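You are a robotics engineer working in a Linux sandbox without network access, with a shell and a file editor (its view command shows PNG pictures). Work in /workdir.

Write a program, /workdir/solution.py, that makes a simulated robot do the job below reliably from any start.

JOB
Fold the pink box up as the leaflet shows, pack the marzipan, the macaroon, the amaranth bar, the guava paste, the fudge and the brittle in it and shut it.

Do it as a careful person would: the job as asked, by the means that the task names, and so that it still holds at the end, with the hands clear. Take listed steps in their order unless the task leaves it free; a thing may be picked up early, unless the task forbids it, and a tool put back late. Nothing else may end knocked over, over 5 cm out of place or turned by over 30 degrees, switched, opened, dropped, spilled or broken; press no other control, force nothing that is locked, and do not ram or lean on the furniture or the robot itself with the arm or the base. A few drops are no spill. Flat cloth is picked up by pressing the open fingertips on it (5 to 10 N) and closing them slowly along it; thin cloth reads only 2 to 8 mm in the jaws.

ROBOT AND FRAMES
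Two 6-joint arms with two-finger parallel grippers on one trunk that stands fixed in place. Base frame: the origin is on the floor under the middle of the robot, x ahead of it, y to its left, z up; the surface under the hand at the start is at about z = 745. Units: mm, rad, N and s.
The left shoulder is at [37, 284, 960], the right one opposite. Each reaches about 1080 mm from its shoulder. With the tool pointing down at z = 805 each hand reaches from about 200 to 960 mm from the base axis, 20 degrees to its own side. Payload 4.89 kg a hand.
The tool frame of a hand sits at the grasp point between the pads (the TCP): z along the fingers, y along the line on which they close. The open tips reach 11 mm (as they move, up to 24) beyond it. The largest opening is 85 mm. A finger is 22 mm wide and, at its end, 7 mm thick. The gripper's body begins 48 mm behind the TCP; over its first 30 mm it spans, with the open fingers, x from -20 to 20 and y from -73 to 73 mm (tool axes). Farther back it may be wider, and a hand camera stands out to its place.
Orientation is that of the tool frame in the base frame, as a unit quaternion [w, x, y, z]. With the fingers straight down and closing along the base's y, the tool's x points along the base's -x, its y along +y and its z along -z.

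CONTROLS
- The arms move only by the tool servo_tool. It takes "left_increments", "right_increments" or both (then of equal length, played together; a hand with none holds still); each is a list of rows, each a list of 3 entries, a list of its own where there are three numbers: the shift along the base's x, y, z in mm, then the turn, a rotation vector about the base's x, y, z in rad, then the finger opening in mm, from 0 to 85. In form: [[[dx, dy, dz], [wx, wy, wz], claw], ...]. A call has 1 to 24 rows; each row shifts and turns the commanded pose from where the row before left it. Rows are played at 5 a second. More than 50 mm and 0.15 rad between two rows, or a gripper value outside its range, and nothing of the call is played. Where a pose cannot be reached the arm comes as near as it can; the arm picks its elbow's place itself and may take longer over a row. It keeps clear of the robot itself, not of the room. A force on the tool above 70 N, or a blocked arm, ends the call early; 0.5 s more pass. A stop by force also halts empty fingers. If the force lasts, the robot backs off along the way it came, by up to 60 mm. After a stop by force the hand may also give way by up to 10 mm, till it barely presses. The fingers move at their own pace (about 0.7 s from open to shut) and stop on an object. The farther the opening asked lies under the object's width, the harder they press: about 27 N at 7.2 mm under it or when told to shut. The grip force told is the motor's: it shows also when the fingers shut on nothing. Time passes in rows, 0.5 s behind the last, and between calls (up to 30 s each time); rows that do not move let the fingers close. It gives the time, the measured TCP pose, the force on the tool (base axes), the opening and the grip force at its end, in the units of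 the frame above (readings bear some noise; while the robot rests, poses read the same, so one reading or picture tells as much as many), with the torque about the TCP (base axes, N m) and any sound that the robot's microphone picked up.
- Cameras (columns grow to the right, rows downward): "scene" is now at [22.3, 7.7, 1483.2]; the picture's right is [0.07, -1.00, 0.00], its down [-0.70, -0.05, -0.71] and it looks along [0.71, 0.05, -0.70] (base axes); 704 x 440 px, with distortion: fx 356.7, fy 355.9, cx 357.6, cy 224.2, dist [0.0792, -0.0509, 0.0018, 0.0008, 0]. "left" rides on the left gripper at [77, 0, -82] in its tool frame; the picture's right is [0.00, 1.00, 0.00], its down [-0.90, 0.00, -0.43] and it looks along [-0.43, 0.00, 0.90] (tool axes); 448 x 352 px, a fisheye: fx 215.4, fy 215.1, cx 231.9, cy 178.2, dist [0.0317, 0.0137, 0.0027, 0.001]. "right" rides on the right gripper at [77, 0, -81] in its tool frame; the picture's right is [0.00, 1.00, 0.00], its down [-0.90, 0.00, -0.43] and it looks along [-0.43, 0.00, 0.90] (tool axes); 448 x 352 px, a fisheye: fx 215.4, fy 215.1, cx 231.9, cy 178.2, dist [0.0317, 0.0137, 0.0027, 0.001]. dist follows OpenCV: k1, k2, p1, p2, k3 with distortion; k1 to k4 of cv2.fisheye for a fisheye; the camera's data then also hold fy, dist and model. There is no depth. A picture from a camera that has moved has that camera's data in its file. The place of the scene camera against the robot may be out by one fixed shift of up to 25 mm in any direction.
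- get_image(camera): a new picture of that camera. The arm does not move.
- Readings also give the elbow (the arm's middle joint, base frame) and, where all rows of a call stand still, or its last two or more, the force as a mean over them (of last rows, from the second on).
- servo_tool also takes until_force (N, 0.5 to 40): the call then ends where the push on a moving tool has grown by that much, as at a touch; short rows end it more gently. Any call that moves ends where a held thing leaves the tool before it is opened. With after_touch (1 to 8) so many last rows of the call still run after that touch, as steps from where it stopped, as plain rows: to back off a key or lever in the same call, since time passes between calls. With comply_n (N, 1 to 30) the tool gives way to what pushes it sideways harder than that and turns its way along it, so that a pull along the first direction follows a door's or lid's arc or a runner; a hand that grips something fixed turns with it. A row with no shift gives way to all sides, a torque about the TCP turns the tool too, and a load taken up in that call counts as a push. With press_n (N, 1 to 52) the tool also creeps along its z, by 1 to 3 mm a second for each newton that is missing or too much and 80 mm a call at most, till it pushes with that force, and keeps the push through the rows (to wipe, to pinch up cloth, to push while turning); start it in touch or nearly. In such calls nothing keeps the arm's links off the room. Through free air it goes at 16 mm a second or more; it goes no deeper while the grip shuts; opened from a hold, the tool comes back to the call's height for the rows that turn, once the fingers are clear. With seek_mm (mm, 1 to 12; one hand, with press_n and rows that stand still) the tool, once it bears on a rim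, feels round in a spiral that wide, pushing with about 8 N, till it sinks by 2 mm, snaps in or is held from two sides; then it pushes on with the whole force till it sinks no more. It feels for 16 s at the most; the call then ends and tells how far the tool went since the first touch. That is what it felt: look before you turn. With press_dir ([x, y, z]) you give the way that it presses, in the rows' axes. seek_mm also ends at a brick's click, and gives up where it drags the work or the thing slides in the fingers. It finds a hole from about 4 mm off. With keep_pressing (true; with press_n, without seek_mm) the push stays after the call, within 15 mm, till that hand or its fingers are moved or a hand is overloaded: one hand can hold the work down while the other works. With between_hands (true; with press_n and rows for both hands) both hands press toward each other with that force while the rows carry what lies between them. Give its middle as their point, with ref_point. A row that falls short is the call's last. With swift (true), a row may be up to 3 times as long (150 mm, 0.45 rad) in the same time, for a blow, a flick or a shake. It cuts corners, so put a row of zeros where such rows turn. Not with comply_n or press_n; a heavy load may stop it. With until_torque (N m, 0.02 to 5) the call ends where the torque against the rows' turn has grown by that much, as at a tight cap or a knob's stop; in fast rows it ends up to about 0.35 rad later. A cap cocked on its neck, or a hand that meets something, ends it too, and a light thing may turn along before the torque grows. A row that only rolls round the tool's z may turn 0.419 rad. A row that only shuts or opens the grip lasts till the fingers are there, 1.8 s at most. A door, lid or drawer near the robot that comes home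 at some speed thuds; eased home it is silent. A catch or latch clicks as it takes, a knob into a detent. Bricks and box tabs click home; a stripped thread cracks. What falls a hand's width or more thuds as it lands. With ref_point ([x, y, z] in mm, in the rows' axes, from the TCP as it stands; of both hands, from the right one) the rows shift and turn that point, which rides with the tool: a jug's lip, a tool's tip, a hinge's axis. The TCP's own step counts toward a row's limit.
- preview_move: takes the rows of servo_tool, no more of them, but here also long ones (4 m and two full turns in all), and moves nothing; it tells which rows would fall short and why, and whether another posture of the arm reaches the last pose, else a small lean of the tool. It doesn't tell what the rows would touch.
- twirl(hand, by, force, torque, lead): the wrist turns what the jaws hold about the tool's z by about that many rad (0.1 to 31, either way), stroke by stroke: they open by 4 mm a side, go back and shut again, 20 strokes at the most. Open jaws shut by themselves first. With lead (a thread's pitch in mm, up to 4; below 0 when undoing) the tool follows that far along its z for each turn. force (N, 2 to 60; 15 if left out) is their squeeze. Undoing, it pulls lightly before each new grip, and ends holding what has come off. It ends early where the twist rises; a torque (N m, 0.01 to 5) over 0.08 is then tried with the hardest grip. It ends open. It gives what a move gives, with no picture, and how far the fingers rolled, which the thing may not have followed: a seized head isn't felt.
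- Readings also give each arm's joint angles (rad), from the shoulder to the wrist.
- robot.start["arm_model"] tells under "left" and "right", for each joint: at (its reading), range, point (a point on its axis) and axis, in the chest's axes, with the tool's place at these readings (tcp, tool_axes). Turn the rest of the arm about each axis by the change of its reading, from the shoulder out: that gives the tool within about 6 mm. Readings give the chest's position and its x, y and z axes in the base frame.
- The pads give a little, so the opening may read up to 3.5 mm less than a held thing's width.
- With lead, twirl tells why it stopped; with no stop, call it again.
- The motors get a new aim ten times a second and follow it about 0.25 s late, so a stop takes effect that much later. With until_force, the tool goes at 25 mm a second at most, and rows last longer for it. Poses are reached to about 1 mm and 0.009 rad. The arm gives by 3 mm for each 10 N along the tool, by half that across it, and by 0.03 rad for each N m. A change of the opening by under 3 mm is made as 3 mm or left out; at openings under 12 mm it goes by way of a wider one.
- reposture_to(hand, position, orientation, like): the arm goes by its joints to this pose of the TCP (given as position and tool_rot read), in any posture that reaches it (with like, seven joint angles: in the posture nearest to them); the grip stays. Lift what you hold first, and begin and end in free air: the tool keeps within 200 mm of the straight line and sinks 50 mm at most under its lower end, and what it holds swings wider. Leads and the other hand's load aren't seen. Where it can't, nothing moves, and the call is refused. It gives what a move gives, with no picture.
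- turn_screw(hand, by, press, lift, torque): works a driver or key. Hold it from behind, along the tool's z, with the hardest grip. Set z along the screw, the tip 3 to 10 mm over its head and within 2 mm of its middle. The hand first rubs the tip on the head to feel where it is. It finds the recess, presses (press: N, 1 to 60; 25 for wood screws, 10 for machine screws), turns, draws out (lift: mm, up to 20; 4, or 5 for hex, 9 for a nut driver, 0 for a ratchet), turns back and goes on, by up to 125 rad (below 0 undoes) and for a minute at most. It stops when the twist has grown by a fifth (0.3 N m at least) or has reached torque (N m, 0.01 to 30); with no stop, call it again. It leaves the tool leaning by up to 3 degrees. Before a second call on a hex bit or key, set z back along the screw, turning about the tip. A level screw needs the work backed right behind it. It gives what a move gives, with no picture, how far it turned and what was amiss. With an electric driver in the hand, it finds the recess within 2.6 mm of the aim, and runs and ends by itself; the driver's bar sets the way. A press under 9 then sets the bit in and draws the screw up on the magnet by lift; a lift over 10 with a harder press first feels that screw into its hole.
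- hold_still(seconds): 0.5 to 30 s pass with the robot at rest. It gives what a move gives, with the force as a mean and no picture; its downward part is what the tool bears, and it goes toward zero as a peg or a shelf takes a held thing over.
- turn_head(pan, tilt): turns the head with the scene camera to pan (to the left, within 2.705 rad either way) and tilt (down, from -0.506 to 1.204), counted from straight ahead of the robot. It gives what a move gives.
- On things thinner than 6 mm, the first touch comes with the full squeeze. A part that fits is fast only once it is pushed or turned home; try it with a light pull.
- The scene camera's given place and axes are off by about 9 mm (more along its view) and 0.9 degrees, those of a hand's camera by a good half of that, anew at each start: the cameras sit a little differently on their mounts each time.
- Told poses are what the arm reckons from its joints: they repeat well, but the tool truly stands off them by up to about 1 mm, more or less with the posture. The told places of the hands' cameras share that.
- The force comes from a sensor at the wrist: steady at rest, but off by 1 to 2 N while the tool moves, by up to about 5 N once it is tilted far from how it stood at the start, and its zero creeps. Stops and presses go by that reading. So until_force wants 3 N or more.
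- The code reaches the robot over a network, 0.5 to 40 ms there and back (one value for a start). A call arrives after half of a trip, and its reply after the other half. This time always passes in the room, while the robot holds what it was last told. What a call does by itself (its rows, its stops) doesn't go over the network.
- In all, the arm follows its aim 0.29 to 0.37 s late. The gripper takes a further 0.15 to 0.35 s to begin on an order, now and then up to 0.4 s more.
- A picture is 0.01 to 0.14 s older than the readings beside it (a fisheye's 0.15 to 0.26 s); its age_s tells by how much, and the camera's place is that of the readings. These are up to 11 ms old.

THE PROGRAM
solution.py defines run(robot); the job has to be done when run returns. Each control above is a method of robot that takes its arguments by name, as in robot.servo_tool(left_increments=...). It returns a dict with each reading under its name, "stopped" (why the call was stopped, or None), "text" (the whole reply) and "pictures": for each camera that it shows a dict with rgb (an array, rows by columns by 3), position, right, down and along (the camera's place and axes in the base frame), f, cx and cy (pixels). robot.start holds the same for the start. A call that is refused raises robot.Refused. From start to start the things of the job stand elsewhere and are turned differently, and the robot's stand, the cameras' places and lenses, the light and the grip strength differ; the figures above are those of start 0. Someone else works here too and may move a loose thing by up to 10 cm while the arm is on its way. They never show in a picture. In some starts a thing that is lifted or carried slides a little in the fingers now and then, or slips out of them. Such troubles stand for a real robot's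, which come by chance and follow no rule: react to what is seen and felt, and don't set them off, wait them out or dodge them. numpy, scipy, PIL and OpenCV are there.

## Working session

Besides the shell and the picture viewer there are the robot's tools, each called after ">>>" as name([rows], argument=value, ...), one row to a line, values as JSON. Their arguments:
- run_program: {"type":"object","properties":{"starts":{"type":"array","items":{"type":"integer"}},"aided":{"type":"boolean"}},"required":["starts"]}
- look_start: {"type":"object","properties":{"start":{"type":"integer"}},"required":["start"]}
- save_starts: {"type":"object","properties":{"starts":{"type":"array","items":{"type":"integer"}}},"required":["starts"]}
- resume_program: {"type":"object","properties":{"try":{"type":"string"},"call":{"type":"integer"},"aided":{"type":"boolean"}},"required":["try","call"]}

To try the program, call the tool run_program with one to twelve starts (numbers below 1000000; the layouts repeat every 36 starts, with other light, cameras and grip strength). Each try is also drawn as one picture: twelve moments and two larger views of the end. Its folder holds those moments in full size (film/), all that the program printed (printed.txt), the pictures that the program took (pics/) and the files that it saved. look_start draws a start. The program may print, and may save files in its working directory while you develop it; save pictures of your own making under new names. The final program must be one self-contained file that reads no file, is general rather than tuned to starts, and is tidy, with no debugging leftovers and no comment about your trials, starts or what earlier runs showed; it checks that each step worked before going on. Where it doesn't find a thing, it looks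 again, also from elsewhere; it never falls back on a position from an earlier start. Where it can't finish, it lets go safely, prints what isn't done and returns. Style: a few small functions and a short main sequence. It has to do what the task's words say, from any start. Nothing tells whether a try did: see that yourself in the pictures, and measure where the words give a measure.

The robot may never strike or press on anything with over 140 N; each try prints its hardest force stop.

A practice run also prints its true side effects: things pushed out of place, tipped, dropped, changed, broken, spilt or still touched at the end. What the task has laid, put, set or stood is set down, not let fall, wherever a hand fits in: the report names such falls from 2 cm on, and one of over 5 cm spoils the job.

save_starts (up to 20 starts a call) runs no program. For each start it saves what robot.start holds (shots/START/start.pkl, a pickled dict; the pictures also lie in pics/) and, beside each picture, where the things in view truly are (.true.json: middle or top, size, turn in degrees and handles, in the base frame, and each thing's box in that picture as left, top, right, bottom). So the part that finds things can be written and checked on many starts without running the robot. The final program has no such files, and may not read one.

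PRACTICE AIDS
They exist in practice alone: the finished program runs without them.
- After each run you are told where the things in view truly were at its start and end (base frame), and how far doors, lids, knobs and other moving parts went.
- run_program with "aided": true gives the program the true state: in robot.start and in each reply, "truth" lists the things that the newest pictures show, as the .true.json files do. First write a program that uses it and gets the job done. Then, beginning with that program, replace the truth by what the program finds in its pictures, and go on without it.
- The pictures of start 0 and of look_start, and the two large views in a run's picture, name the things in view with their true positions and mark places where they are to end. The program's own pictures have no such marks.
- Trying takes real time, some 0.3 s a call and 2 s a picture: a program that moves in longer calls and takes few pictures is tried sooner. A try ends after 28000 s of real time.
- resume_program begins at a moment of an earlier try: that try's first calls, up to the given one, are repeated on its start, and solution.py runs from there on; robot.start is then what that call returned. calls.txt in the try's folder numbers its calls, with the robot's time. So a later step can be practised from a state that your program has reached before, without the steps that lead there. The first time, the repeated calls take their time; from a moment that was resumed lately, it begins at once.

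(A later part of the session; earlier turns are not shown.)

```bash
cd /workdir && cat src/b_see.py src/b_eyes.py
```

```text
# ---------------------------------------------------------------- seeing

def around(outline, spacing=9):
    """Points all along a closed outline."""
    corners = np.array(outline, float)
    return np.vstack([np.linspace(a, b, 1 + int(np.linalg.norm(b - a) / spacing), endpoint=False)
                      for a, b in zip(corners, np.roll(corners, -1, 0))])


def blank_panels():
    """Each panel's parent, a point on its crease, the way it extends and its outline, all when flat."""
    def strip(parent, start, end, wide, narrow):
        return parent, (0, start), EY * np.sign(end), [(-wide, start), (wide, start), (narrow, end), (-narrow, end)]

    panels = {"floor": strip(None, -96.6, 96.6, 91.5, 91.5),
              "front": strip("floor", -96.6, -146.8, 92, 92), "top": strip("front", -146.8, -153.4, 89, 89),
              "inner": strip("top", -153.4, -200, 88, 85), "back": strip("floor", 96.6, 146.7, 89.5, 89.5),
              "lid": strip("back", 146.7, 329.7, 87.1, 87.1), ("flap", 0): strip("lid", 329.7, 369.3, 82, 69)}
    for side in (-1, 1):
        wall = [(91.5, -93.2), (139.3, -93.2), (139.3, 93.2), (91.5, 93.2)]
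        wing = [(87.1, 153), (95, 156), (106, 165), (117, 180), (127.3, 198), (127.3, 304), (87.1, 319)]
        panels["side", side] = "floor", (side * 91.5, 0), side * EX, vec(side, 1) * wall
        panels["flap", side] = "lid", (side * 87.1, 0), side * EX, vec(side, 1) * wing
        panels["tab", side] = "inner", (0, -200), -EY, vec(side, 1) * [(34, -200), (67, -200), (66, -203), (35, -203)]
        for end in (-1, 1):
            ear = [(93, 93.2), (138.5, 93.2), (137.8, 130 - end), (129.5, 150 - end), (93, 150 - end)]
            panels["ear", side, end] = ("side", side), (0, end * 93.2), end * EY, vec(side, end) * ear
    return {name: (parent, vec(*crease, 1.5), np.cross(way, UP), around(outline))
            for name, (parent, crease, way, outline) in panels.items()}


PANELS = blank_panels()


def box_outlines(place, folds):
    """The outlines of both faces of every panel of the box, folded so far, in the base frame."""
    frames, outlines = {None: (rz(place[2]), vec(place[0], place[1], TABLE_Z))}, {}
    for name, (parent, crease, axis, flat) in PANELS.items():
        turn, origin = frames[parent]
        folded = turn @ cv2.Rodrigues(axis * np.radians(folds.get(name, 0)))[0]
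        frames[name] = folded, origin + (turn - folded) @ crease
        outlines[name] = [np.c_[flat, np.full(len(flat), z)] @ folded.T + frames[name][1] for z in (0, 3)]
    return outlines


def sample(image, pixels):
    flat = pixels.reshape(-1, pixels.shape[-2], 2).astype(np.float32)
    return cv2.remap(image, flat, None, cv2.INTER_LINEAR).reshape(pixels.shape[:-1] + image.shape[2:])


def grid(xs, ys, z):
    return np.stack(np.broadcast_arrays(xs[:, None], ys[None, :], float(z)), -1)


class View:
    """A hand camera's picture. Its colours are logarithms against the table's wood: red over green,
    blue over green, and green. The mount is the camera's error in place and turn."""

    def __init__(self, picture, mount, edge):
        self.picture, self.mount = picture, mount
        self.position, self.axes = vec(*picture["position"]), np.array([picture[k] for k in ("right", "down", "along")])
        red, green, blue = cv2.split(np.log(cv2.GaussianBlur(np.float32(picture["rgb"]), (0, 0), 0.7) + 8))
        colour = np.dstack([red - green, blue - green, green])
        table = sample(colour, self.project(grid(np.arange(20, 380, 8) + edge, np.arange(-350, 600, 8), TABLE_Z)))
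        table = table[table[..., 2] > 4.2]
        if len(table) < 50:
            table = colour.reshape(-1, 3)
        self.colour = colour - np.median(table[table[:, 1] <= np.percentile(table[:, 1], 35)], 0)
        reddish, _, light = cv2.split(self.colour)
        hidden = np.uint8((light < -0.55) & (reddish < 0.1) | (light < -1.7))       # fingers, and the lens's rim
        self.clear = np.float32(cv2.dilate(hidden, np.ones((3, 3))) == 0)

    def project(self, points, change=0):
        mount, lens = self.mount + change, self.picture
        x, y, z = np.moveaxis(((points - self.position) @ self.axes.T - mount[:3]) @ cv2.Rodrigues(np.radians(mount[3:]))[0], -1, 0)
        radius = np.hypot(x, y) + 1e-9
        angle = np.arctan2(radius, z)
        scale = angle * np.polyval([*lens["dist"][::-1], 1], np.minimum(angle, 1.6) ** 2) / radius
        return np.stack([lens["f"] * x * scale + lens["cx"], lens["fy"] * y * scale + lens["cy"]], -1)

    def silhouette(self, outlines):
        """The box's mask, which of its outlines' points lie on the mask's rim, and the rim's normals there."""
        faces = [self.project(face) for pair in outlines.values() for face in pair]
        mask = np.zeros(np.multiply(self.clear.shape, 2), np.uint8)
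        for face in faces + [(a + b) / 2 for a, b in zip(faces[::2], faces[1::2])]:
            cv2.fillPoly(mask, [np.int32(face * 16 + 4)], 1, shift=3)
        pixels = np.vstack(faces)
        normals = np.vstack([np.roll(face, 1, 0) - np.roll(face, -1, 0) for face in faces]) @ [[0, 1], [-1, 0]]
        normals /= np.linalg.norm(normals, axis=1, keepdims=True) + 1e-9
        covered = sample(mask, 2 * (pixels[:, None] + normals[:, None] * vec(-5, -1, 1, 5)[:, None]) + 0.5).astype(int)
        way = covered @ [1, 1, -1, -1] / 2
        rim = (np.abs(way) == 1) & (sample(self.clear, pixels[:, None] + normals[:, None] * vec(-3, 0, 3)[:, None]).min(1) > 0.9)
        return mask[::2, ::2], rim, (normals * way[:, None])[rim]

    def pinkness(self):
        """From -1 to 1: what could be card, before it is known how the card looks in this picture."""
        reddish, bluish, light = cv2.split(self.colour)
        return np.clip(np.minimum((bluish - 0.14) / 0.08, (light - 1.3 * reddish + 1.15) / 0.2), -1, 1) * self.clear

    def likeness(self, core, hull):
        """From -1 to 1: whether a pixel's colour is commoner within the core or next to the hull."""
        cells = np.clip((self.colour - (-0.5, -0.5, -1.8)) / (0.06, 0.05, 0.12), 0, 23).astype(int) @ [576, 24, 1]
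        inside = cv2.erode(core, np.ones((5, 5))) * self.clear
        beside = (cv2.dilate(hull, np.ones((41, 41))) - cv2.dilate(hull, np.ones((5, 5)))) * self.clear
        within, without = (gaussian_filter(np.bincount(cells.ravel(), part.ravel(), 24 ** 3).reshape(24, 24, 24), 0.8).ravel()
                           / (part.sum() + 1) + 1e-5 for part in (inside, beside))
        return np.float32((within - without) / (within + without))[cells] * self.clear


def stacked(outlines):
    return np.vstack([face for pair in outlines.values() for face in pair])


def search_box(views, place, folds, reach, turns):
    """The place, up to so far from the given one, where the box's rim best parts pink from the rest."""
    steps = np.arange(-reach, reach + 1, 12)
    shifts, best = grid(steps, steps, 0).reshape(-1, 1, 3), (-np.inf, place)
    pinks = [cv2.GaussianBlur(view.pinkness(), (0, 0), 3) for view in views]
    for turn in np.arange(-turns, turns + 1, 6):
        outlines, score = box_outlines(place + (0, 0, turn), folds), np.zeros(len(shifts))
        for view, pink in zip(views, pinks):
            _, rim, normals = view.silhouette(outlines)
            if rim.sum() > 20:
                pixels, out = view.project(stacked(outlines)[rim][::4] + shifts), 7 * normals[::4]
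                score += (sample(pink, pixels - out) - sample(pink, pixels + out)).sum(1)
        best = max(best, (score.max(), place + shifts[score.argmax(), 0] + (0, 0, turn)), key=lambda pair: pair[0])
    return best[1]


def fit_box(views, start, folds, spread, mounts=()):
    """Fits the box's place, and the given mounts, to the rims in the views.
    Returns the place and the share of the rims that was found where it belongs."""
    place, spread = start, vec(spread, spread, spread / 3, *[4, 4, 4, 0.5, 0.5, 0.5] * len(mounts))
    for reach in (16, 12, 8, 5, 4, 4):
        outlines, slopes, misses = box_outlines(place, folds), [], []
        points, moved = stacked(outlines), [stacked(box_outlines(place + 0.1 * unit, folds)) for unit in np.eye(3)]
        for view in views:
            mask, rim, normals = view.silhouette(outlines)
            if rim.sum() < 10:
                continue
            pixels, offsets = view.project(points[rim]), np.arange(-reach - 3, reach + 4)
            across = sample(view.likeness(mask, mask), pixels[:, None] + normals[:, None] * offsets[:, None])
            at = 3 + np.cumsum(across, 1)[:, 3:-3].argmax(1)
            near = np.take_along_axis(across, at[:, None] + np.arange(-2, 4), 1)
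            sharp = near[:, :2].mean(1) - near[:, -2:].mean(1) > 0.7
            misses.append(np.where(sharp, offsets[at] + 0.5 + near[:, 1:5].sum(1) / 2, 99))
            others = [view.project(other[rim]) for other in moved] + [
                view.project(points[rim], 0.1 * unit * (mount is view.mount)) for mount in mounts for unit in np.eye(6)]
            slopes.append(np.array([((other - pixels) * normals).sum(1) / 0.1 for other in others]).T)
        if not misses:
            return start, 0
        slopes, misses, step = np.vstack(slopes), np.concatenate(misses), np.zeros(len(spread))
        for _ in range(4):
            weighted = slopes.T * (misses < 99) / (1 + ((misses - slopes @ step) / (reach / 4)) ** 2) ** 2 / 4
            drift = np.concatenate([place - start, *mounts])
            step = np.linalg.solve(weighted @ slopes + np.diag(spread ** -2.0), weighted @ misses - drift / spread ** 2)
        place = place + step[:3]
        for mount, change in zip(mounts, step[3:].reshape(-1, 6)):
            mount += change
    return place, (np.abs(misses) < 1.5).sum() / max(len(misses), 80)


def evidence(views, place, before, after):
    """From -1 to 1: whether the views show the box with the folds before or with those after."""
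    votes = area = 0
    for view in views:
        old, new = (view.silhouette(box_outlines(place, folds))[0] for folds in (before, after))
        change = cv2.morphologyEx(old ^ new, cv2.MORPH_OPEN, np.ones((4, 4))) * (2.0 * new - 1) * view.clear
        votes, area = votes + (view.likeness(old & new, old | new) * change).sum(), area + np.abs(change).sum()
    return votes / (area + 100)


def table_edge(views):
    """The x at which the dark floor gives way to the table's top."""
    xs, score = np.arange(440, 800, 2), 0
    for view in views:
        pixels = view.project(grid(xs, np.arange(-250, 450, 6), TABLE_Z))
        light, seen = sample(view.colour, pixels)[..., 2], sample(np.ones_like(view.clear), pixels) > 0.99
        score += (np.tanh((light[6:] - light[:-6]) / 0.5) * (seen[6:] & seen[:-6])).sum(1)
    return xs[3 + score.argmax()]


class Eyes:
    """What the hands' cameras have shown of the table's edge, the box and the sweets."""

    def __init__(self, arms):
        self.arms, self.mounts = arms, {hand: np.zeros(6) for hand in HANDS}
        self.first = [View(arms.last["pictures"][hand], self.mounts[hand], 600) for hand in HANDS]
        self.edge, self.folds, self.sweets, self.packed = table_edge(self.first), {}, {}, {}

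    def look(self, spots):
        self.arms.move({hand: [spot, STAY, STAY] for hand, spot in spots.items()})
        return snap(self, spots)  #dev
        return [View(self.arms.robot.get_image(camera=hand)["pictures"][hand], self.mounts[hand], self.edge) for hand in spots]

    def expect(self, place):
        self.place = place
        self.arms.set_frame(place)

    def locate(self, views, shapes, reach=108, turns=18):
        """Finds the box, folded to one of these shapes, where it was or so far from there."""
        starts = self.place, search_box(views, self.place, shapes[-1], reach, turns)
        fits = [fit_box(views, start, folds, 40) for start in starts for folds in shapes]
        place, quality = max(fits, key=lambda fit: fit[1] - np.linalg.norm(fit[0] - self.place) / (10 * reach))
        if quality > 0.4:
            self.expect(place)
        located(self, place, quality)  #dev
        return quality > 0.4

    def check(self, spots, after=(), halfway=()):
        """Finds the box from these spots, else from higher up; tells whether it has the folds after a step."""
        old, new = ({**self.folds, **dict(folds)} for folds in (halfway, after))
        for away in ((0, 0, 0), (0, 0, 60), (-40, 0, 120)):
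            views = self.look({hand: (point + away, *rest) for hand, (point, *rest) in spots.items()})
            if self.locate(views, [old, new] if after else [new]):
                if after: say('   evidence %.2f' % evidence(views, self.place, old, new), after)  #dev
                if after and evidence(views, self.place, old, new) < 0.5:
                    return False
                self.folds = new
                return True
        raise Failed("the box is not to be seen")

    def survey(self):
        """Looks over the table from more and more places, till the blank and the sweets are found."""
        views, found = [], False
        for tilt, *spots in ((12, (740, 250), (740, -100)), (-3, (830, 330), (840, -190)),
                             (12, (700, 420), (720, -280)), (-8, (850, 220), (820, -60))):
            self.arms.set_frame((0, 0, 0))
            views += self.look({hand: (vec(*spot, 240), ry(tilt) @ DOWN, 85) for hand, spot in zip(HANDS, spots)})
            self.place = vec(self.edge + 200, 250, 0)
            found = len(views) > 2 and self.locate(views, [{}], 180, 54)
            if found and self.take_stock(views[1::2]) > 0.45:
                return
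        if not found:
            raise Failed("the blank is not to be seen")

    def calibrate(self):
        """Learns how the cameras sit on their mounts by looking at the blank with the hands turned three ways."""
        views = []
        for roll, x, y, z in ((0, 40, 150, 200), (70, 10, 170, 190), (-90, -20, 130, 170)):
            views += self.look({LEFT: (vec(x, y, z), rz(roll) @ DOWN, 85), RIGHT: (vec(x, -y, z), rx(12) @ rz(-roll) @ DOWN, 85)})
        self.locate(views, [{}])
        self.expect(fit_box(views, self.place, {}, 40, list(self.mounts.values()))[0])
        self.edge = table_edge(self.first)
        self.take_stock(self.overview + views[1::2])
        located(self, self.place, 0); say('   edge', self.edge, 'mounts', np.round(list(self.mounts.values()), 1).tolist())  #dev

    def open_ground(self, points):
        """Where a sweet that is not packed could lie: on the table, or on a free part of the box's floor."""
        x, y, _ = np.moveaxis((points - vec(*self.place[:2], 0)) @ rz(self.place[2]), -1, 0)
        free = (np.abs(x) < 76) & (np.abs(y) < 76) & bool(self.folds)
        for spot in self.packed.values():
            free &= np.hypot(x - spot[0], y - spot[1]) > 30
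        return (points[..., 0] > self.edge) & ((np.abs(x) > 110) | (y < -115) | free)

    def take_stock(self, views):
        """Notes where the sweets lie; tells how clear the least clear one is."""
        self.overview = views
        self.sweets = find_sweets(views, SWEETS, (self.edge + 210, -130), 220, self.open_ground)
        stock(self.sweets)  #dev
        return min(score for score, _, _ in self.sweets.values())

    def sweet(self, name):
        """Finds a sweet from right above it, else all along the way to the box. Returns its foot and yaw."""
        unpacked = [other for other in SWEETS if other not in self.packed]
        _, point, yaw = self.sweets[name]
        box = vec(*self.place[:2], 0)
        around_it = [point + (x, y, 0) for x, y in ((-90, -90), (60, -90), (60, 90))]
        self.arms.set_frame((0, 0, 0))
        for point in (point, (point + box) / 2, box, *around_it):
            for again in range(3):
                turn = grasp_turn(name, point, yaw)
                views = [self.look({RIGHT: (point + UP * z - turn[:, 2] * 20, turn, 85)})[0] for z in (170, 105)]
                found = find_sweets(views, unpacked, point, 130, self.open_ground)
                stock(found)  #dev
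                self.sweets.update({other: seen for other, seen in found.items() if seen[0] > 0.6})
                score, seen, yaw = found[name]
                if score < 0.4:
                    break
                if np.linalg.norm(seen - point) < 30 and score > (0.4 if again else 0.65):
                    self.sweets[name] = found[name]
                    return seen, yaw
                point = seen
        raise Failed(f"the {name} is not to be seen")
```

```bash
cd /workdir && cat src/c_job.py
```

```text
# ---------------------------------------------------------------- doing and checking

FINGERS_ACROSS = rz(-90) @ DOWN         # closing along X, camera toward the lid
FRONT_HINGE, BACK_HINGE = vec(0, -96.6, 0), vec(0, 96.6, 1.5)


def attempt(arms, eyes, spots, after, fold, *args, halfway=()):
    """Makes a fold, and makes it again until the pictures from these spots show it."""
    for _ in range(3):
        try:
            fold(arms, *args)
        except Failed:
            say('   FAILED', fold.__name__)  #dev
            for hand in spots:
                arms.let_go(hand)
            for hand, newtons in arms.pressing.items():
                arms.press(hand, newtons, keep_pressing=True)
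        if eyes.check(spots, after, halfway):
            return
    raise Failed("the card does not stay folded")


def pin(arms, eyes, hand, y, turn, spots):
    """Pins the box down with a closed fingertip on its floor; tells whether it still lay where it was."""
    place, corner = eyes.place, tip(0, edge=11 * np.sign(-turn[2, 0]))
    arms.go(hand, *[(vec(0, y, z), turn, 0, corner) for z in (95, 45)])
    if not arms.go(hand, (vec(0, y, 12), turn, 0, corner), until_force=10):
        arms.go(hand, (vec(0, y, 3), turn, 0, corner))
        arms.bear_down(hand, 33)
    show(arms, 'hold', hand)  #dev
    eyes.check(spots)
    if hand in arms.pressing and np.all(np.abs(eyes.place - place) < (10, 15, 6)):
        return True
    arms.let_go(hand)
    return False


def work_place(eyes, inset, yaw, room, least_y):
    """A place for the box so far in from the table's edge, with room between it and the sweets."""
    x = eyes.edge + inset
    clear = [point[1] + np.sqrt(max(0, room ** 2 - (point[0] - x) ** 2))
             for score, point, _ in eyes.sweets.values() if score > 0.4]
    return vec(x, max([least_y, *clear]), yaw)


# ---------------------------------------------------------------- placing the blank

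def drag_spots(arms, x, z, gap):
    """A spot over the blank for each hand, which leans toward its shoulder as far as reaching it takes."""
    spots = {}
    for hand, y, roll in ((LEFT, 200, 0), (RIGHT, -160, 70)):
        away = (arms.origin + arms.axes @ (x, y, 0))[:2] - SHOULDER[hand]
        lean = np.degrees(np.arcsin(np.clip((np.linalg.norm(away) - 870) / 266, 0, 0.75)))
        turn = arms.axes.T @ rz(heading(away)) @ ry(-lean) @ rz(roll) @ DOWN
        spots[hand] = vec(x, y, z + dip(turn, 0)), turn, gap
    return spots


def drag(arms, shift, ahead):
    """Draws the blank along with a closed fingertip of each hand; they lose a part of the way."""
    spots = drag_spots(arms, ahead, 1, 0)
    arms.move({hand: [(point + UP * 70, turn, 0), STAY] for hand, (point, turn, _) in spots.items()})
    rise = arms.touch_down(spots, 9)
    ways = {hand: [(arms.axes.T @ (*part[:2], 0) + rz(part[2]) @ point + UP * rise[hand], None)
                   for part in np.linspace(0, shift, 5)] for hand, (point, _, _) in spots.items()}
    arms.move({hand: way + [STAY] for hand, way in ways.items()}, step=30)
    show(arms, 'dragged')  #dev
    arms.move({hand: [(way[-1][0] + UP * z, None) for z in (12, 70)] for hand, way in ways.items()})


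def slide_blank(arms, eyes, slack):
    """Drags the blank, look by look, to where its near side overhangs the table's edge."""
    goal, gain, weight = work_place(eyes, 104, -15, 300, 190), 1.3, vec(1, 1, 10)
    say('goal', goal.round())  #dev
    for _ in range(10):
        start, miss = eyes.place, goal - eyes.place
        if np.all(np.abs(miss) < slack):
            return
        if miss[0] < -40:               # keep away from the sweets on the way
            miss[1] = max(miss[1], 0)
        shift = miss + np.clip(miss * (gain - 1), -80, 80)
        drag(arms, shift, np.clip((miss[0] - shift[0]) / 2, -40, 40))
        eyes.expect(start + miss * 0.8)
        eyes.check(drag_spots(arms, 0, 140, 85))
        gain = np.clip(0.92 * (shift * weight @ shift) / max(1, (eyes.place - start) * weight @ shift), 1, 2.2)
        say('   cmd', shift.round(), 'moved', (eyes.place - start).round(), 'gain %.2f' % gain)  #dev
    raise Failed("the blank does not slide to the table's edge")


def place_blank(arms, eyes):
    eyes.survey()
    eyes.check(drag_spots(arms, 0, 140, 85))
    slide_blank(arms, eyes, (12, 25, 6))
    eyes.calibrate()
    for _ in range(3):
        slide_blank(arms, eyes, (5, 14, 3))
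        arms.go(LEFT, (vec(-50, 140, 150), FINGERS_ACROSS, 85))
        if pin(arms, eyes, RIGHT, -55, rx(35) @ rz(90) @ DOWN, {LEFT: (vec(-50, 40, 130), FINGERS_ACROSS, 85)}):
            return
    raise Failed("the blank does not stay in place")


# ---------------------------------------------------------------- sides and ears

def peel_far_side(arms, hinge):
    """Lifts the far side off the table by the friction of a pad pushed against its edge."""
    turn, pad, width = ry(5) @ FINGERS_ACROSS, tip(60, 1), 47.8
    start = hinge + EX * (width + 9) - UP * 1.2
    arms.go(LEFT, (start + UP * 70, turn, 60, pad))
    start = start + UP * arms.touch_down({LEFT: (start, turn, 60, pad)}, 3)[LEFT]
    pushed = start - EX * 11
    arms.go(LEFT, (start, turn, 60, pad), (pushed, turn, 60, pad), step=4)
    show(arms, 'at edge z %.1f' % start[2], LEFT)  #dev
    arms.press(LEFT, 16, -EX, rows=6)
    arms.go(LEFT, *[(pushed - EX * width + (width - a / 48) * vec(cos(a), 0, sin(a)), turn, 60, pad)
                    for a in np.linspace(8, 48, 6)], step=10)
    show(arms, 'peeled', LEFT)  #dev
    arms.shift(LEFT, vec(22, 0, 3))
    arms.settle(LEFT)


def fold_side(arms, side):
    """Folds a side up and well over, so that it springs back to upright."""
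    hinge, out = vec(side * 91.5, 10, 0), side * EX

    def on_face(a, radius):
        return hinge + UP * 1.5 + radius * (out * cos(a) + UP * sin(a)) + 1.5 * (out * sin(a) - UP * cos(a))

    def under_edge(a, tilt):
        turn = ry(side * tilt) @ FINGERS_ACROSS
        return on_face(a, 47.8) + turn[:, 2] * 14 - out * 1.0, turn, 60, tip(60, side)

    def over(a):
        gap = np.interp(a, [88, 120], [60, 30])
        return on_face(a, 39), ry(side * 5) @ FINGERS_ACROSS, gap, tip(gap, side)

    if side > 0:
        peel_far_side(arms, hinge)
        rise = [under_edge(a, 5) for a in np.arange(20, 84, 9)]
    else:                               # this side overhangs the table's edge
        rise = [under_edge(a, np.interp(a, [0, 83], [45, 5])) for a in np.arange(-7, 84, 9)]
    first, rest = rise[0][0], rise[0][1:]
    outside = first + out * (12 if side > 0 else 23)
    arms.go(LEFT, (outside + UP * (25 if side > 0 else 70), *rest), (outside, *rest), *rise,
            *[over(a) for a in np.linspace(88, 146, 8)], STAY, STAY)
    show(arms, 'over', LEFT)  #dev
    arms.wait(4)
    arms.go(LEFT, *[over(a) for a in (130, 113, 96, 80)],
            *[(hinge + out * 22 + UP * z, over(0)[1], 60, tip(60, side)) for z in (40, 75)])


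def fold_sides(arms, eyes):
    for side in (-1, 1):
        attempt(arms, eyes, {LEFT: (vec(side * 50, 40, 130), FINGERS_ACROSS, 85)}, {("side", side): 79}, fold_side, side)


def fold_ear(arms, hand, side, end, turn):
    """Sweeps an ear inward with one finger, then pinches it flat against its side."""
    inner = -1 if turn[0, 1] * side > 0 else 1
    pivot = vec(side * 93.5, end * 93.2, 18)

    def sweep(a):
        along, normal = vec(-side * sin(a), end * cos(a), 0), vec(side * cos(a), end * sin(a), 0)
        clear = 1.5 + 11 * abs(normal @ turn[:, 0]) + 3.5 * abs(normal @ turn[:, 1])
        gap = np.interp(a, [0, 80], [16, 55])
        return pivot + along * 40 + normal * clear, turn, gap, tip(gap, inner) + EY * inner * 3.5

    def pinch(gap, lift=0):
        return vec(side * 91.5, end * 67.2, 18 + lift), turn, gap, tip(gap, -inner)

    first = sweep(-20)
    arms.go(hand, (first[0] + UP * 55, *first[1:]), first, *[sweep(a) for a in np.linspace(-7, 125, 10)],
            *[pinch(gap) for gap in (40, 30, 22, 17)], STAY, STAY)
    show(arms, 'ear over', hand)  #dev
    arms.go(hand, pinch(25), pinch(25), pinch(25, 56))


def fold_ears(arms, eyes):
    spots = {LEFT: (vec(0, 70, 140), FINGERS_ACROSS, 85)}
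    for side in (1, -1):
        attempt(arms, eyes, spots, {("ear", side, 1): 86}, fold_ear, LEFT, side, 1, FINGERS_ACROSS)
    turn = rx(27) @ rz(90) @ DOWN
    spots = {RIGHT: (vec(0, -110, 130), turn, 85)}
    arms.let_go(RIGHT)
    eyes.check(spots)
    if not any(pin(arms, eyes, LEFT, 45, rx(-25) @ FINGERS_ACROSS, spots) for _ in range(3)):
        raise Failed("the box does not stay in place")
    for side in (1, -1):
        attempt(arms, eyes, spots, {("ear", side, -1): 86}, fold_ear, RIGHT, side, -1, turn)


# ---------------------------------------------------------------- the double front wall

def front_pose(y, z, tilt, gap, x=0):
    """The right hand's outer pad, so far inward from the front hinge and so high."""
    return FRONT_HINGE + vec(x, y, z), rx(tilt) @ ry(-15) @ DOWN, gap, tip(gap, -1, 8)


def wall_pose(y, z, tilt, gap):
    return front_pose(y, z, tilt, gap, -50)


def grip_near_side(arms):
    point, turn = vec(-91.5, 35, 16), rx(-15) @ FINGERS_ACROSS
    arms.let_go(LEFT)
    arms.go(LEFT, (point + UP * 70, turn, 40), (point, turn, 40))
    arms.go(LEFT, (point, turn, 0))
    show(arms, 'side grip', LEFT)  #dev
    if arms.gap(LEFT) < 1.5:
        raise Failed("the near side is not in the fingers")


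def raise_front(arms):
    """Tips the box to get a finger under the front strip, and stands the strip up."""
    def arc(a):
        radius = np.interp(a, [0, 50, 100], [92, 86, 80])
        return front_pose(-radius * cos(a), radius * sin(a), np.interp(a, [30, 90], [33, 10]), 60)

    grip_near_side(arms)
    arms.go(RIGHT, (vec(0, -160, 130), rx(22) @ DOWN, 60), front_pose(-116, 110, 33, 60), front_pose(-116, 40, 33, 60))
    arms.shift(LEFT, UP * 33, step=15)
    show(arms, 'box lifted')  #dev
    arms.go(RIGHT, front_pose(-116, 3, 33, 60), STAY, STAY, front_pose(-92, 3, 33, 60), front_pose(-92, 6, 33, 60))
    arms.shift(LEFT, -UP * 33, step=15)
    arms.bear_down(LEFT, 18)
    arms.go(RIGHT, *[arc(a) for a in range(10, 91, 8)])
    show(arms, 'front up', RIGHT)  #dev
    arms.go(RIGHT, *[arc(a) for a in (75, 60, 45)], front_pose(-100, 60, 0, 60), front_pose(-110, 70, 0, 60))


def roll_front(arms):
    """Breaks the two top creases in turn by rolling the strip over the ears with the closed fingers."""
    def over_top(a):
        clear = 1.5 + 4 * abs(cos(a + 35))
        return 24 * sin(a) - clear * cos(a), 51.7 + 24 * cos(a) + clear * sin(a), 35

    def way(*points):
        return [front_pose(*point, 0, -30) for point in points]

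    arms.go(RIGHT, *way((-112, 125, 20), (-100, 40, 35), *[(-76 * cos(a) - 5, 76 * sin(a), 35) for a in range(40, 91, 10)],
                        *[over_top(a) for a in range(15, 91, 15)]), STAY, STAY)
    show(arms, 'rolled', RIGHT)  #dev
    arms.wait(2)
    arms.go(RIGHT, *way((38, 53, 0), (38, 20, 0)), STAY, STAY, step=6)
    show(arms, 'pushed', RIGHT)  #dev
    arms.wait(1)
    arms.go(RIGHT, *way((38, 55, 0), (20, 125, 0)), step=20)


def double_front(arms):
    """Folds the inner wall down between the right fingers, and shuts them on the wall."""
    def fold(a):
        z = np.interp(a, [40, 90], [36, 14])
        reach = vec(1 + 6.6 * min(1, a / 90) + 38 * sin(a) - 1.5 * cos(a), 51.7 + 38 * cos(a) + 1.5 * sin(a) - z)
        return wall_pose(-1, z, heading(reach), np.linalg.norm(reach))

    arms.go(RIGHT, *[wall_pose(*p) for p in ((-85, 110, 30, 85), (-85, 85, 30, 85), (-56, 26, 30, 85), (-25, 26, 30, 85),
                                             (-10, 32, 30, 85), (-1, 36, 30, 85), (-1, 36, 60, 85), (-1, 36, 60, 70))], STAY, STAY)
    show(arms, 'wall up', RIGHT)  #dev
    arms.go(RIGHT, *[fold(a) for a in (40, 55, 70, 80, 90)], STAY, *[fold(a) for a in (100, 110, 120, 130, 140, 148)], STAY, STAY)
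    show(arms, 'fold 148', RIGHT)  #dev
    arms.go(RIGHT, *[wall_pose(-1.5, *p) for p in ((18, 4, 26), (20, 0, 22), (21, 0, 18), (22, 0, 14))], *[STAY] * 3)


def lock_front(arms):
    """Presses on the wall's top while the right hand lets the shut wall slip, till the tabs click into the floor."""
    top, turn, clicks = vec(58, -90, 57), rx(-14) @ ry(9) @ FINGERS_ACROSS, arms.clicks
    for newtons in (34, 41, 48, 48):
        arms.go(RIGHT, wall_pose(3.3, 22, 0, 0), *[STAY] * 5)
        show(arms, 'clamped', RIGHT)  #dev
        arms.let_go(LEFT)
        if arms.clicks > clicks:
            break
        if newtons == 34:
            arms.go(LEFT, (vec(50, 30, 110), turn, 0))
        arms.go(LEFT, (top + UP * 30, turn, 0), (top + UP * 10, turn, 0), STAY, (top, turn, 0))
        arms.bear_down(LEFT, newtons)
        show(arms, 'pressed')  #dev
        arms.go(RIGHT, wall_pose(3.3, 14, 0, 0), STAY, wall_pose(3.3, 21, 0, 0), step=3)
        show(arms, 'slid')  #dev
        arms.go(RIGHT, wall_pose(-3, 21, 0, 14), *[STAY] * 4)
        show(arms, 'opened')  #dev
        arms.let_go(LEFT)
        if arms.clicks > clicks:
            break
    arms.go(RIGHT, wall_pose(-17, 22, 0, 40), *[STAY] * 3, wall_pose(-17, 70, 0, 40))
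    arms.go(LEFT, (vec(50, 20, 120), turn))


def shut_front(arms):
    if LEFT not in arms.pressing:
        grip_near_side(arms)
        arms.bear_down(LEFT, 18)
    double_front(arms)
    lock_front(arms)


def fold_front(arms, eyes):
    locked = {"front": 89, "top": 90, "inner": 88, ("side", -1): 89, ("side", 1): 89}
    attempt(arms, eyes, {RIGHT: front_pose(-110, 125, 0, 60)}, {"front": 39, ("side", -1): 90}, raise_front)
    attempt(arms, eyes, {RIGHT: wall_pose(-85, 110, 30, 85)}, {"front": 51, "top": 48, "inner": 24}, roll_front)
    attempt(arms, eyes, {RIGHT: wall_pose(-20, 130, 0, 85), LEFT: (vec(30, 40, 130), rx(-25) @ FINGERS_ACROSS, 85)},
            locked, shut_front)


# ---------------------------------------------------------------- back wall, wings and flap

OVER_LID = {LEFT: (vec(60, 120, 235), ry(12) @ DOWN, 85)}
LID_REST = 35                           # the angle that the back wall springs back to


def carry_box(arms, eyes, goal):
    """Carries the box by its front wall, just clear of the table."""
    arms.move({RIGHT: [front_pose(-17, 90, 0, 40), front_pose(-17, 20, 0, 40)], LEFT: [(vec(0, 220, 235), *OVER_LID[LEFT][1:])]})
    arms.go(RIGHT, front_pose(3.3, 20, 0, 0), *[STAY] * 4, front_pose(3.3, 28, 0, 0))
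    eyes.expect(goal)
    arms.go(RIGHT, front_pose(3.3, 28, 0, 0), front_pose(3.3, 20, 0, 0), STAY, step=20, turn=0.07)
    show(arms, 'carried', RIGHT)  #dev
    arms.go(RIGHT, front_pose(-12, 20, 0, 30), *[STAY] * 3, front_pose(-12, 80, 0, 30))
    eyes.check({RIGHT: front_pose(-30, 120, 0, 85), **OVER_LID})


def turn_box(arms, eyes):
    """Sets the box where its lid hangs over the table's edge, and pins it there."""
    inset, yaw = (np.interp(eyes.edge, [580, 680], ends) for ends in ([124, 112], [20, 31]))
    goal = work_place(eyes, inset, yaw, 200, 170)
    say('goal', goal.round())  #dev
    for _ in range(4):
        if np.any(np.abs(eyes.place - goal) > (12, 25, 6)):
            carry_box(arms, eyes, goal)
        elif pin(arms, eyes, RIGHT, -20, ry(-15) @ rx(20) @ DOWN, OVER_LID):
            return
    raise Failed("the box does not stay at the table's edge")


def lid_frame(angle):
    """The lid's hinge, its direction and its inner normal when it stands at this angle."""
    wall = min(angle, 90)
    return BACK_HINGE + 50.1 * vec(0, cos(wall), sin(wall)), vec(0, cos(angle), sin(angle)), vec(0, -sin(angle), cos(angle))


def raise_back(arms):
    """Stands the back wall up by lifting the lid where it overhangs the table."""
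    turn = ry(-44) @ FINGERS_ACROSS

    def arc(a):
        return vec(np.interp(a, [0, 90], [-108, -100]), 96.6 + 103 * cos(a), 103 * sin(a)), turn, 0

    arms.go(LEFT, (vec(-137, 180, 110), ry(-25) @ FINGERS_ACROSS, 0), (vec(-137, 180, 30), turn, 0), (vec(-136, 180, -22), turn, 0),
            *[arc(a) for a in range(-14, 92, 7)], STAY, STAY)
    show(arms, 'lid up', LEFT)  #dev
    arms.wait(3)
    arms.go(LEFT, *[arc(a) for a in range(84, 25, -9)], (vec(-140, 190, 35), turn, 0),
            (vec(-165, 190, 200), ry(-15) @ FINGERS_ACROSS, 0))


def flap_frame(part, angle, swing, slant):
    """For a wing (part +-1) or the flap (0): the tool's orientation, the crease, outward, inner normal."""
    hinge, along, normal = lid_frame(angle)
    if part:
        out, axis, crease = part * EX, along, hinge + part * EX * 87.1 + along * 150
    else:
        out, axis, crease = along, -EX, hinge + along * 183
    across = cos(swing) * out - sin(swing) * normal
    z = -(axis * cos(slant) + across * sin(slant))
    x = -part * (across * cos(slant) - axis * sin(slant)) if part else -EX
    return np.c_[x, np.cross(z, x), z], crease, out, normal


def twist_flap(arms, part):
    """Pinches a wing or the flap and breaks its crease by turning the hand about it."""
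    top, sag = (100, 0) if part else (110, 20)
    back = 0.585 * (top - 15)           # where the card springs back to

    def pose(a, gap, rise, lift=0):
        turn, crease, out, normal = flap_frame(part, LID_REST + rise, -a, np.interp(a, [0, 100], [10, 32]) if part else 90)
        point = crease + (25 if part else 18) * (cos(a) * out + sin(a) * normal) - turn[:, 2] * lift
        return point - (5 * lid_frame(LID_REST + rise)[1] if part else 0), turn, gap, vec(0, 0, 24)

    ready = pose(0, 80, -3, 125)
    arms.go(LEFT, (ready[0] + UP * 80, *ready[1:]), ready, pose(0, 80, -3))
    arms.go(LEFT, pose(0, 80, 0), pose(0, 2, 0))
    show(arms, 'pinch', LEFT)  #dev
    arms.go(LEFT, *[pose(a, 2, -sag * a / top) for a in np.linspace(8, top, top // 8)], STAY, STAY)
    show(arms, 'twisted', LEFT)  #dev
    arms.go(LEFT, *[pose(a, 8, np.interp(a, [back, top], [6, -sag])) for a in np.linspace(top - 8, back, 6)],
            pose(back, 40, 3), pose(back, 40, 3, 100 if part else 60))


def squeeze_flap(arms, part):
    """Stands the lid up with one finger and presses a wing or the flap toward it with the other.
    The flap is bent less, so that it bears on the front wall and holds the lid shut."""
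    def pose(a, angle, wider=0, lift=0, aside=0):
        swing = 90 - a / 2
        turn, crease, out, normal = flap_frame(part, angle, swing, np.clip(angle - 15, 0, 30) if part else 90)
        if not part:
            turn = rx(max(0, swing - angle + 22)) @ turn
        finger = 1 if turn[:, 1] @ (sin(swing) * out + cos(swing) * normal) < 0 else -1
        gap = min(85, 60 * cos(a / 2) + 3 * sin(a / 2) + wider)
        point = crease + out * (aside - 30) - 1.5 * normal + lift * (lid_frame(angle)[1] if part else -turn[:, 2])
        return point, turn, gap, tip(gap, finger, 11 * part)

    if part:
        top, aside, approach = 168, 40, [pose(50, 40, 30, 120, 60), pose(50, 22, 30, 60, 70), pose(50, 20, 30, 0, 45)]
    else:
        top, aside, approach = 148, 0, [(vec(0, 400, 290), rx(-50) @ DOWN, 85), pose(50, 42, 30, 140), pose(50, 26, 30, 120)]
    arms.go(LEFT, *approach, *[pose(50, angle, 30) for angle in np.linspace(20 if part else 26, 92, 10)])
    show(arms, 'caught', LEFT)  #dev
    arms.go(LEFT, pose(50, 92, 12), *[pose(a, 92) for a in np.linspace(50, top, 12)], *[STAY] * 4)
    show(arms, 'squeezed', LEFT)  #dev
    arms.wait(1 if part else 4)
    arms.go(LEFT, *[pose(a, 92) for a in np.linspace(top - 10, 90, 5)], *[pose(90, angle, 15) for angle in np.linspace(85, 34, 7)],
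            pose(90, 34, 35, 100, aside), pose(90, 50, 35, 140, aside))


def fold_flap(arms, part):
    twist_flap(arms, part)
    squeeze_flap(arms, part)


def fold_back(arms, eyes):
    turn_box(arms, eyes)
    attempt(arms, eyes, OVER_LID, {"back": LID_REST}, raise_back)


def fold_flaps(arms, eyes):
    for part, angle in ((-1, 94), (1, 94), (0, 80)):
        attempt(arms, eyes, OVER_LID, {("flap", part): angle}, fold_flap, part, halfway={("flap", part): 52})
    arms.go(LEFT, (vec(0, 340, 260), rx(-30) @ DOWN))
    arms.let_go(RIGHT, 120)


# ---------------------------------------------------------------- packing and shutting

# name: width, squeeze, X in the box, Y where it comes down, Y where it is left, tilt of the hand
PACKING = {
    "marzipan": (43, 3, 37, -27, -27, 0),
    "macaroon": (43, 4, -35, -27, -27, 0),
    "amaranth bar": (34, 4, 37, 38, 3, 6),
    "guava paste": (32, 3, -35, 38, 3, 6),
    "fudge": (28, 4, 37, 58, 58, 12),
    "brittle": (32, 4, -35, 58, 58, 12),
}
PACK_LEAN = 24
OVER_BOX = {RIGHT: (vec(0, -20, 130), rx(8) @ ry(-PACK_LEAN) @ DOWN, 85)}


def grasp_turn(name, point, yaw):
    """The hand's orientation for a sweet: closing across it, and leaning enough to reach it."""
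    away = point[:2] - SHOULDER[RIGHT]
    off = wrap(yaw - heading(away), 180) if SWEETS[name][0] > SWEETS[name][1] else 0
    for lean, tilt in ((PACK_LEAN, 0), (28, 0), (28, 6), (31, 6), (31, 12), (32, 18)):
        turn = rz(heading(away) + off) @ rx(-np.sign(off) * tilt) @ ry(-lean) @ DOWN
        if 266 * turn[:2, 2] @ away / np.linalg.norm(away) >= np.linalg.norm(away) - 905:
            break
    return turn


def pick(arms, eyes, name, firmer):
    """Lifts a sweet. Returns how far it hangs under the fingertips in the box, or None if it isn't held."""
    width, squeeze, *_, tilt = PACKING[name]
    point, yaw = eyes.sweet(name)
    turn, spot = grasp_turn(name, point, yaw), tip(width)
    low = 2.5 + dip(turn, width)
    arms.go(RIGHT, *[(point + UP * z, turn, width + 18, spot) for z in (70, 36)], STAY)
    arms.go(RIGHT, (point + UP * low, turn, None, spot), STAY, until_force=5)
    if arms.height(RIGHT) < point[2] + low + 9:
        arms.grip(RIGHT, width - squeeze - firmer)
    say('   grip', name, arms.last['right_finger_gap'], arms.last['right_finger_force'])  #dev
    arms.go(RIGHT, *[(point + UP * z, turn, None, spot) for z in (25, 36 + low)], step=20)
    pitch = np.degrees(np.arcsin(abs(turn[2, 0]))) - PACK_LEAN
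    return low + SWEETS[name][0] / 2 * abs(sin(pitch)) + width / 2 * sin(tilt) if arms.holds_sweet() else None


def put(arms, eyes, name, hang):
    """Carries the held sweet low over the front wall and sets it down; tells whether it got there."""
    width, _, x, entry, y, tilt = PACKING[name]
    turn, spot = rx(tilt) @ ry(-PACK_LEAN) @ DOWN, tip(width)
    arms.set_frame(eyes.place)
    start = arms.axes.T @ (eyes.sweets[name][1] - vec(*eyes.place[:2], 0))
    way = [(start[0], start[1], 66)] if np.linalg.norm(start) < 150 else [(x, -155, 46), (x, -135, 66)]
    arms.go(RIGHT, *[(vec(*point) + UP * hang, turn, None, spot) for point in way + [(x, -45, 66), (x, entry, 50), (x, entry, 36)]])
    if not arms.holds_sweet():
        return False
    if arms.go(RIGHT, (vec(x, entry, 6 + hang), turn, None, spot), until_force=5):
        hang = arms.height(RIGHT) - 3
    arms.go(RIGHT, *[(vec(x, y, z + hang), turn, None, spot) for z in (6, 3)], STAY, until_force=6)
    show(arms, 'down ' + name, RIGHT)  #dev
    held = arms.holds_sweet()
    arms.grip(RIGHT, width + 7)
    arms.go(RIGHT, (vec(x, y, 45), turn, None, spot), (*OVER_BOX[RIGHT][:2], None, spot), step=25)
    return held


def pack(arms, eyes):
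    eyes.check(OVER_BOX)
    for name, (_, _, x, _, y, _) in PACKING.items():
        for again in range(5):
            hang = pick(arms, eyes, name, again // 2)
            packed = hang is not None and put(arms, eyes, name, hang)
            if not packed:
                say('   LOST', name)  #dev
                arms.let_go(RIGHT, 130)
                continue
            eyes.packed[name] = x, y
            eyes.check(OVER_BOX)
            where(arms, name)  #dev
            break
        else:
            raise Failed(f"the {name} does not stay in the fingers")


def swing_lid(arms):
    """Swings the lid shut with one closed hand while the other stops the box and tucks the flap in."""
    def behind_lid(angle, clear=0):
        hinge, along, normal = lid_frame(angle)
        clear += np.interp(angle, [28, 55], [12, 5])
        return hinge + along * 150 - normal * clear, rx(np.interp(angle, [28, 90, 165], [-68, -55, -25])) @ DOWN, 0

    def poke(y, z):
        return vec(-20, y, z), rx(55) @ ry(-15) @ DOWN, 0

    stop = rx(30) @ ry(-25) @ DOWN
    arms.go(RIGHT, *[(vec(-20, y, z), stop, 0) for y, z in ((-135, 110), (-125, 25), (-104, 25))])
    arms.go(LEFT, *[(vec(0, y, z), behind_lid(28)[1], 0) for y, z in ((400, 290), (400, 220), (380, 90))],
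            *[behind_lid(a) for a in (*np.linspace(28, 90, 8), *range(100, 161, 10), 164)], STAY)
    show(arms, 'shut 164')  #dev
    arms.go(RIGHT, (vec(-20, -125, 30), stop, 0), poke(-125, 69))
    arms.go(RIGHT, poke(-78, 69), STAY, step=12)
    show(arms, 'tucked')  #dev
    arms.move({LEFT: [behind_lid(167), behind_lid(170), STAY], RIGHT: [poke(-78, 66), poke(-82, 63), STAY]}, step=5)
    arms.go(RIGHT, poke(-125, 69))
    show(arms, 'out')  #dev
    arms.go(LEFT, behind_lid(175), behind_lid(180), behind_lid(180, -8), STAY, until_force=15)
    show(arms, 'pressed')  #dev
    arms.wait(4)
    arms.go(LEFT, behind_lid(180, 20), step=4)
    arms.go(LEFT, behind_lid(180, 110), step=10)


def shut(arms, eyes):
    spots = {RIGHT: (vec(-30, -190, 150), ry(-20) @ rx(15) @ DOWN, 85), LEFT: (vec(0, 60, 290), rx(-15) @ DOWN, 85)}
    attempt(arms, eyes, spots, {"back": 90, "lid": 91}, swing_lid, halfway={"back": 50, "lid": 54})


# ---------------------------------------------------------------- the job

STEPS = {
    "laying the blank at the table's edge": place_blank,
    "folding the sides": fold_sides,
    "folding the ears": fold_ears,
    "folding the front wall": fold_front,
    "folding the back wall": fold_back,
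    "folding the wings and the flap": fold_flaps,
    "packing the sweets": pack,
    "shutting the lid": shut,
}


def give_up(arms):
    """Sets down what is held, and lifts both hands clear."""
    for hand in HANDS:
        with suppress(Failed, arms.robot.Refused):
            arms.settle(hand)
            if hand == RIGHT and arms.holds_sweet():
                arms.shift(hand, -UP * arms.height(hand), until_force=4)
            arms.let_go(hand, 170)


def run(robot):
    arms = Arms(robot)
    eyes = Eyes(arms)
    for count, step in enumerate(STEPS.values()):
        try:
            step(arms, eyes)
        except (Failed, robot.Refused) as why:
            give_up(arms)
            print(f"Not done ({why}):", ", ".join(list(STEPS)[count:]))
            return
    print("The box is folded, packed and shut.")
```

```bash
cd /workdir && cat src/b_sweets.py src/z_dev.py
```

```text
# name: length, width and height of the rim that is seen from above; red and blue against green
SWEETS = {
    "marzipan": (41, 41, 16, -0.16, 0.15),
    "macaroon": (42, 42, 11, 0.13, -0.42),
    "amaranth bar": (48, 32, 16, -0.05, 0.0),
    "guava paste": (40, 30, 18, 0.75, 0.26),
    "fudge": (50, 27, 18, 0.31, 0.56),
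    "brittle": (48, 30, 15, 0.12, -0.24),
}
GLARE = vec(-0.2, 0.32)
GROUNDS = {0: (vec(0, 0), -0.15), 3: (vec(0.08, 0.35), -0.15), 9: (vec(-0.16, 0.25), 0)}    # table, card, board: colour, odds
SPOTS = np.arange(-34, 35, 2)[:, None] + 1j * np.arange(-34, 35, 2)


def rim_kernel(length, width, yaw):
    """Rewards edges on a sweet's rim and not within it. Directions are squared complex numbers."""
    spot = SPOTS * np.exp(-1j * np.radians(yaw))
    along, across = np.abs(spot.real) - length / 2, np.abs(spot.imag) - width / 2
    if length == width:
        off, normal = np.abs(spot) - width / 2, np.exp(2j * np.angle(spot))
    else:
        off, normal = np.maximum(along, across), np.sign(along - across)
    rim, within = np.exp(-(off / 1.5) ** 2), np.abs(off + 9) < 4.5
    return np.conj(normal * np.exp(2j * np.radians(yaw))) * (rim / rim.sum() - 0.7 * within / within.sum())


def top_view(views, points):
    """The edges that the views agree on at these points, and the colours there."""
    edges, tints, seen = 0, 0, 0
    for view in views:
        pixels = view.project(points)
        colour, clear = sample(view.colour, pixels), cv2.erode(np.float32(sample(view.clear, pixels) > 0.9), np.ones((3, 3)))
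        edge = (cv2.Sobel(colour, -1, 0, 1) + 1j * cv2.Sobel(colour, -1, 1, 0)) ** 2 @ [2, 2, 1]
        edges, tints, seen = edges + clear * edge / (np.abs(edge) + 0.06), tints + clear[..., None] * colour[..., :2], seen + clear
    return edges / np.maximum(seen, 1), np.where(seen[..., None] > 0, tints / np.maximum(seen, 1)[..., None], -0.5)


def find_sweets(views, names, middle, reach, allowed):
    """Matches the sweets' rims, colours and ground as seen from above, the clearest sweet first.
    Returns (score, middle of the foot, yaw) for each name."""
    steps, scores = np.arange(-reach, reach + 1, 2), {}
    ground, ring = grid(middle[0] + steps, middle[1] + steps, 0), np.float32(np.abs(np.abs(SPOTS) - 32) < 2)
    for foot, (below, odds) in GROUNDS.items():
        for name in names:
            length, width, height, *tint = SWEETS[name]
            edges, tints = top_view(views, ground + UP * (TABLE_Z + foot + height))
            backing = cv2.filter2D(np.exp(-((tints - below) ** 2).sum(-1) / 0.03), -1, ring / ring.sum())
            stray, whiter = cv2.blur(tints, (9, 9)) - tint, GLARE - tint
            glare = np.clip(stray @ whiter / (whiter @ whiter + 0.02), 0, 1)
            likely = odds + 0.3 * backing - 0.2 * glare ** 2 - ((stray - glare[..., None] * whiter) ** 2).sum(-1) / 0.1
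            for yaw in range(0, 180 if length > width else 1, 10):
                scores[name, foot, yaw] = fftconvolve(edges, rim_kernel(length, width, yaw), "same").real + likely
    found, free = {}, allowed(ground)
    while scores:
        name, foot, yaw = best = max(scores, key=lambda key: np.where(free, scores[key], -9).max())
        at = np.unravel_index(np.where(free, scores[best], -9).argmax(), free.shape)
        found[name] = scores[best][at], ground[at] + UP * foot, yaw
        free = free & (np.linalg.norm(ground - ground[at], axis=-1) > 32)
        scores = {key: score for key, score in scores.items() if key[0] != name}
    return found


# ---------------------------------------------------------------- dev only
import os, pickle, json, time, traceback
_log=open('log.txt','w'); _dat=open('data.pkl','wb')
START=int((re.findall(r'start(\d+)',os.getcwd()) or [0])[-1]); VAR=START//36
TRUTH={}; _now=[[]]; _tag=['']; _seen=set()
def say(*a): _log.write(' '.join(map(str,a))+'\n'); _log.flush()
def absorb(reply):
    _now[0]=reply.get('truth',[])
    for t in _now[0]: TRUTH[t['name']]=dict(t,t=reply.get('t'))
def trace(arms,reply):
    absorb(reply)
    extra=[l for l in reply['text'].split('\n') if l and not l.startswith(('t:','left_','right_','chest','head','stopped'))]
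    if extra: say('   NOTE',str(extra)[:300])
    if reply['stopped']: say('   STOPPED',reply['stopped'][:90])
def angles():
    o=''
    for t in _now[0]:
        if t['name']=='pink box': o+=f"box {t['centre'][0]:.0f} {t['centre'][1]:.0f} y{t['yaw']:.0f} "+(f"z{t['centre'][2]:.0f} t{t['tilt']} " if t['tilt'] else '')
    for t in sorted(_now[0],key=lambda t:t['name']):
        if 'now' in t and abs(t['now'])>1.5: o+=f"{''.join(w[0] for w in t['name'].split()[2:]) if t['name']!='pink box lid' else 'lid'}={t['now']:.0f} "
    return o
def _where(arms,k):
    p,R=arms.pose(k); return arms.axes.T@(p+R@tip(arms.gap(k))-arms.origin)
def show(arms,tag,h=None):
    o=_tag[0]=tag
    for k in HANDS:
        if h in (None,k): o+=f" |{k[0]} {np.round(_where(arms,k)).astype(int).tolist()} F{np.round(arms.force(k)).astype(int).tolist()} g{arms.gap(k):.0f}".replace(', ',' ')
    say(f"[{arms.last['t']}]",o,angles())
def snap(eyes,spots):
    arms=eyes.arms; pics={}; views=[]; now={}
    for c in spots:
        r=arms.robot.get_image(camera=c); absorb(r); now.update({t['name']:t for t in _now[0]}); views.append(View(r['pictures'][c],eyes.mounts[c],eyes.edge))
        if 'heard' in r['text']: say('   HEARD IN PICTURE')
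        p=dict(r['pictures'][c]); p['truth']=r.get('truth',[]); p['rgb']=cv2.imencode('.png',np.asarray(p['rgb'])[...,::-1].copy())[1]; pics[c]=p
    _now[0]=list(now.values())
    pickle.dump(dict(tag=_tag[0],t=arms.last['t'],pics=pics,truth=dict(TRUTH),state={k:getattr(eyes,k,None) for k in ('place','folds','edge','mounts','sweets','packed')}),_dat); _dat.flush()
    return views
def located(eyes,place,q):
    t=TRUTH.get('pink box'); e=(place-vec(*t['centre'][:2],t['yaw'])).round(1) if t else ''
    say(f"[{eyes.arms.last['t']}] LOOK",place.round(1),'q%.2f'%q,'err',e,angles())
def stock(found):
    o=''
    for n in SWEETS:
        if n in found:
            s,p,y=found[n]; t=TRUTH.get(n); o+=f" | {n[:4]} {s:.2f} "+(f"e{np.linalg.norm(p[:2]-t['centre'][:2]):.0f}" if t else f"{p[0]:.0f},{p[1]:.0f}")+(f" z{p[2]:.0f}" if p[2]!=9 else '')
    say('   sweets',o)
def where(arms,name):
    t=TRUTH.get(name)
    if t: say('   at',name,(arms.axes.T@(vec(*t['centre'])-arms.origin)).round(),t['yaw'],t['tilt'])
_run=run
def run(robot):
    try: absorb(robot.start); _run(robot)
    except Exception as e: say(traceback.format_exc()); print('CRASH',repr(e)[:100])
```

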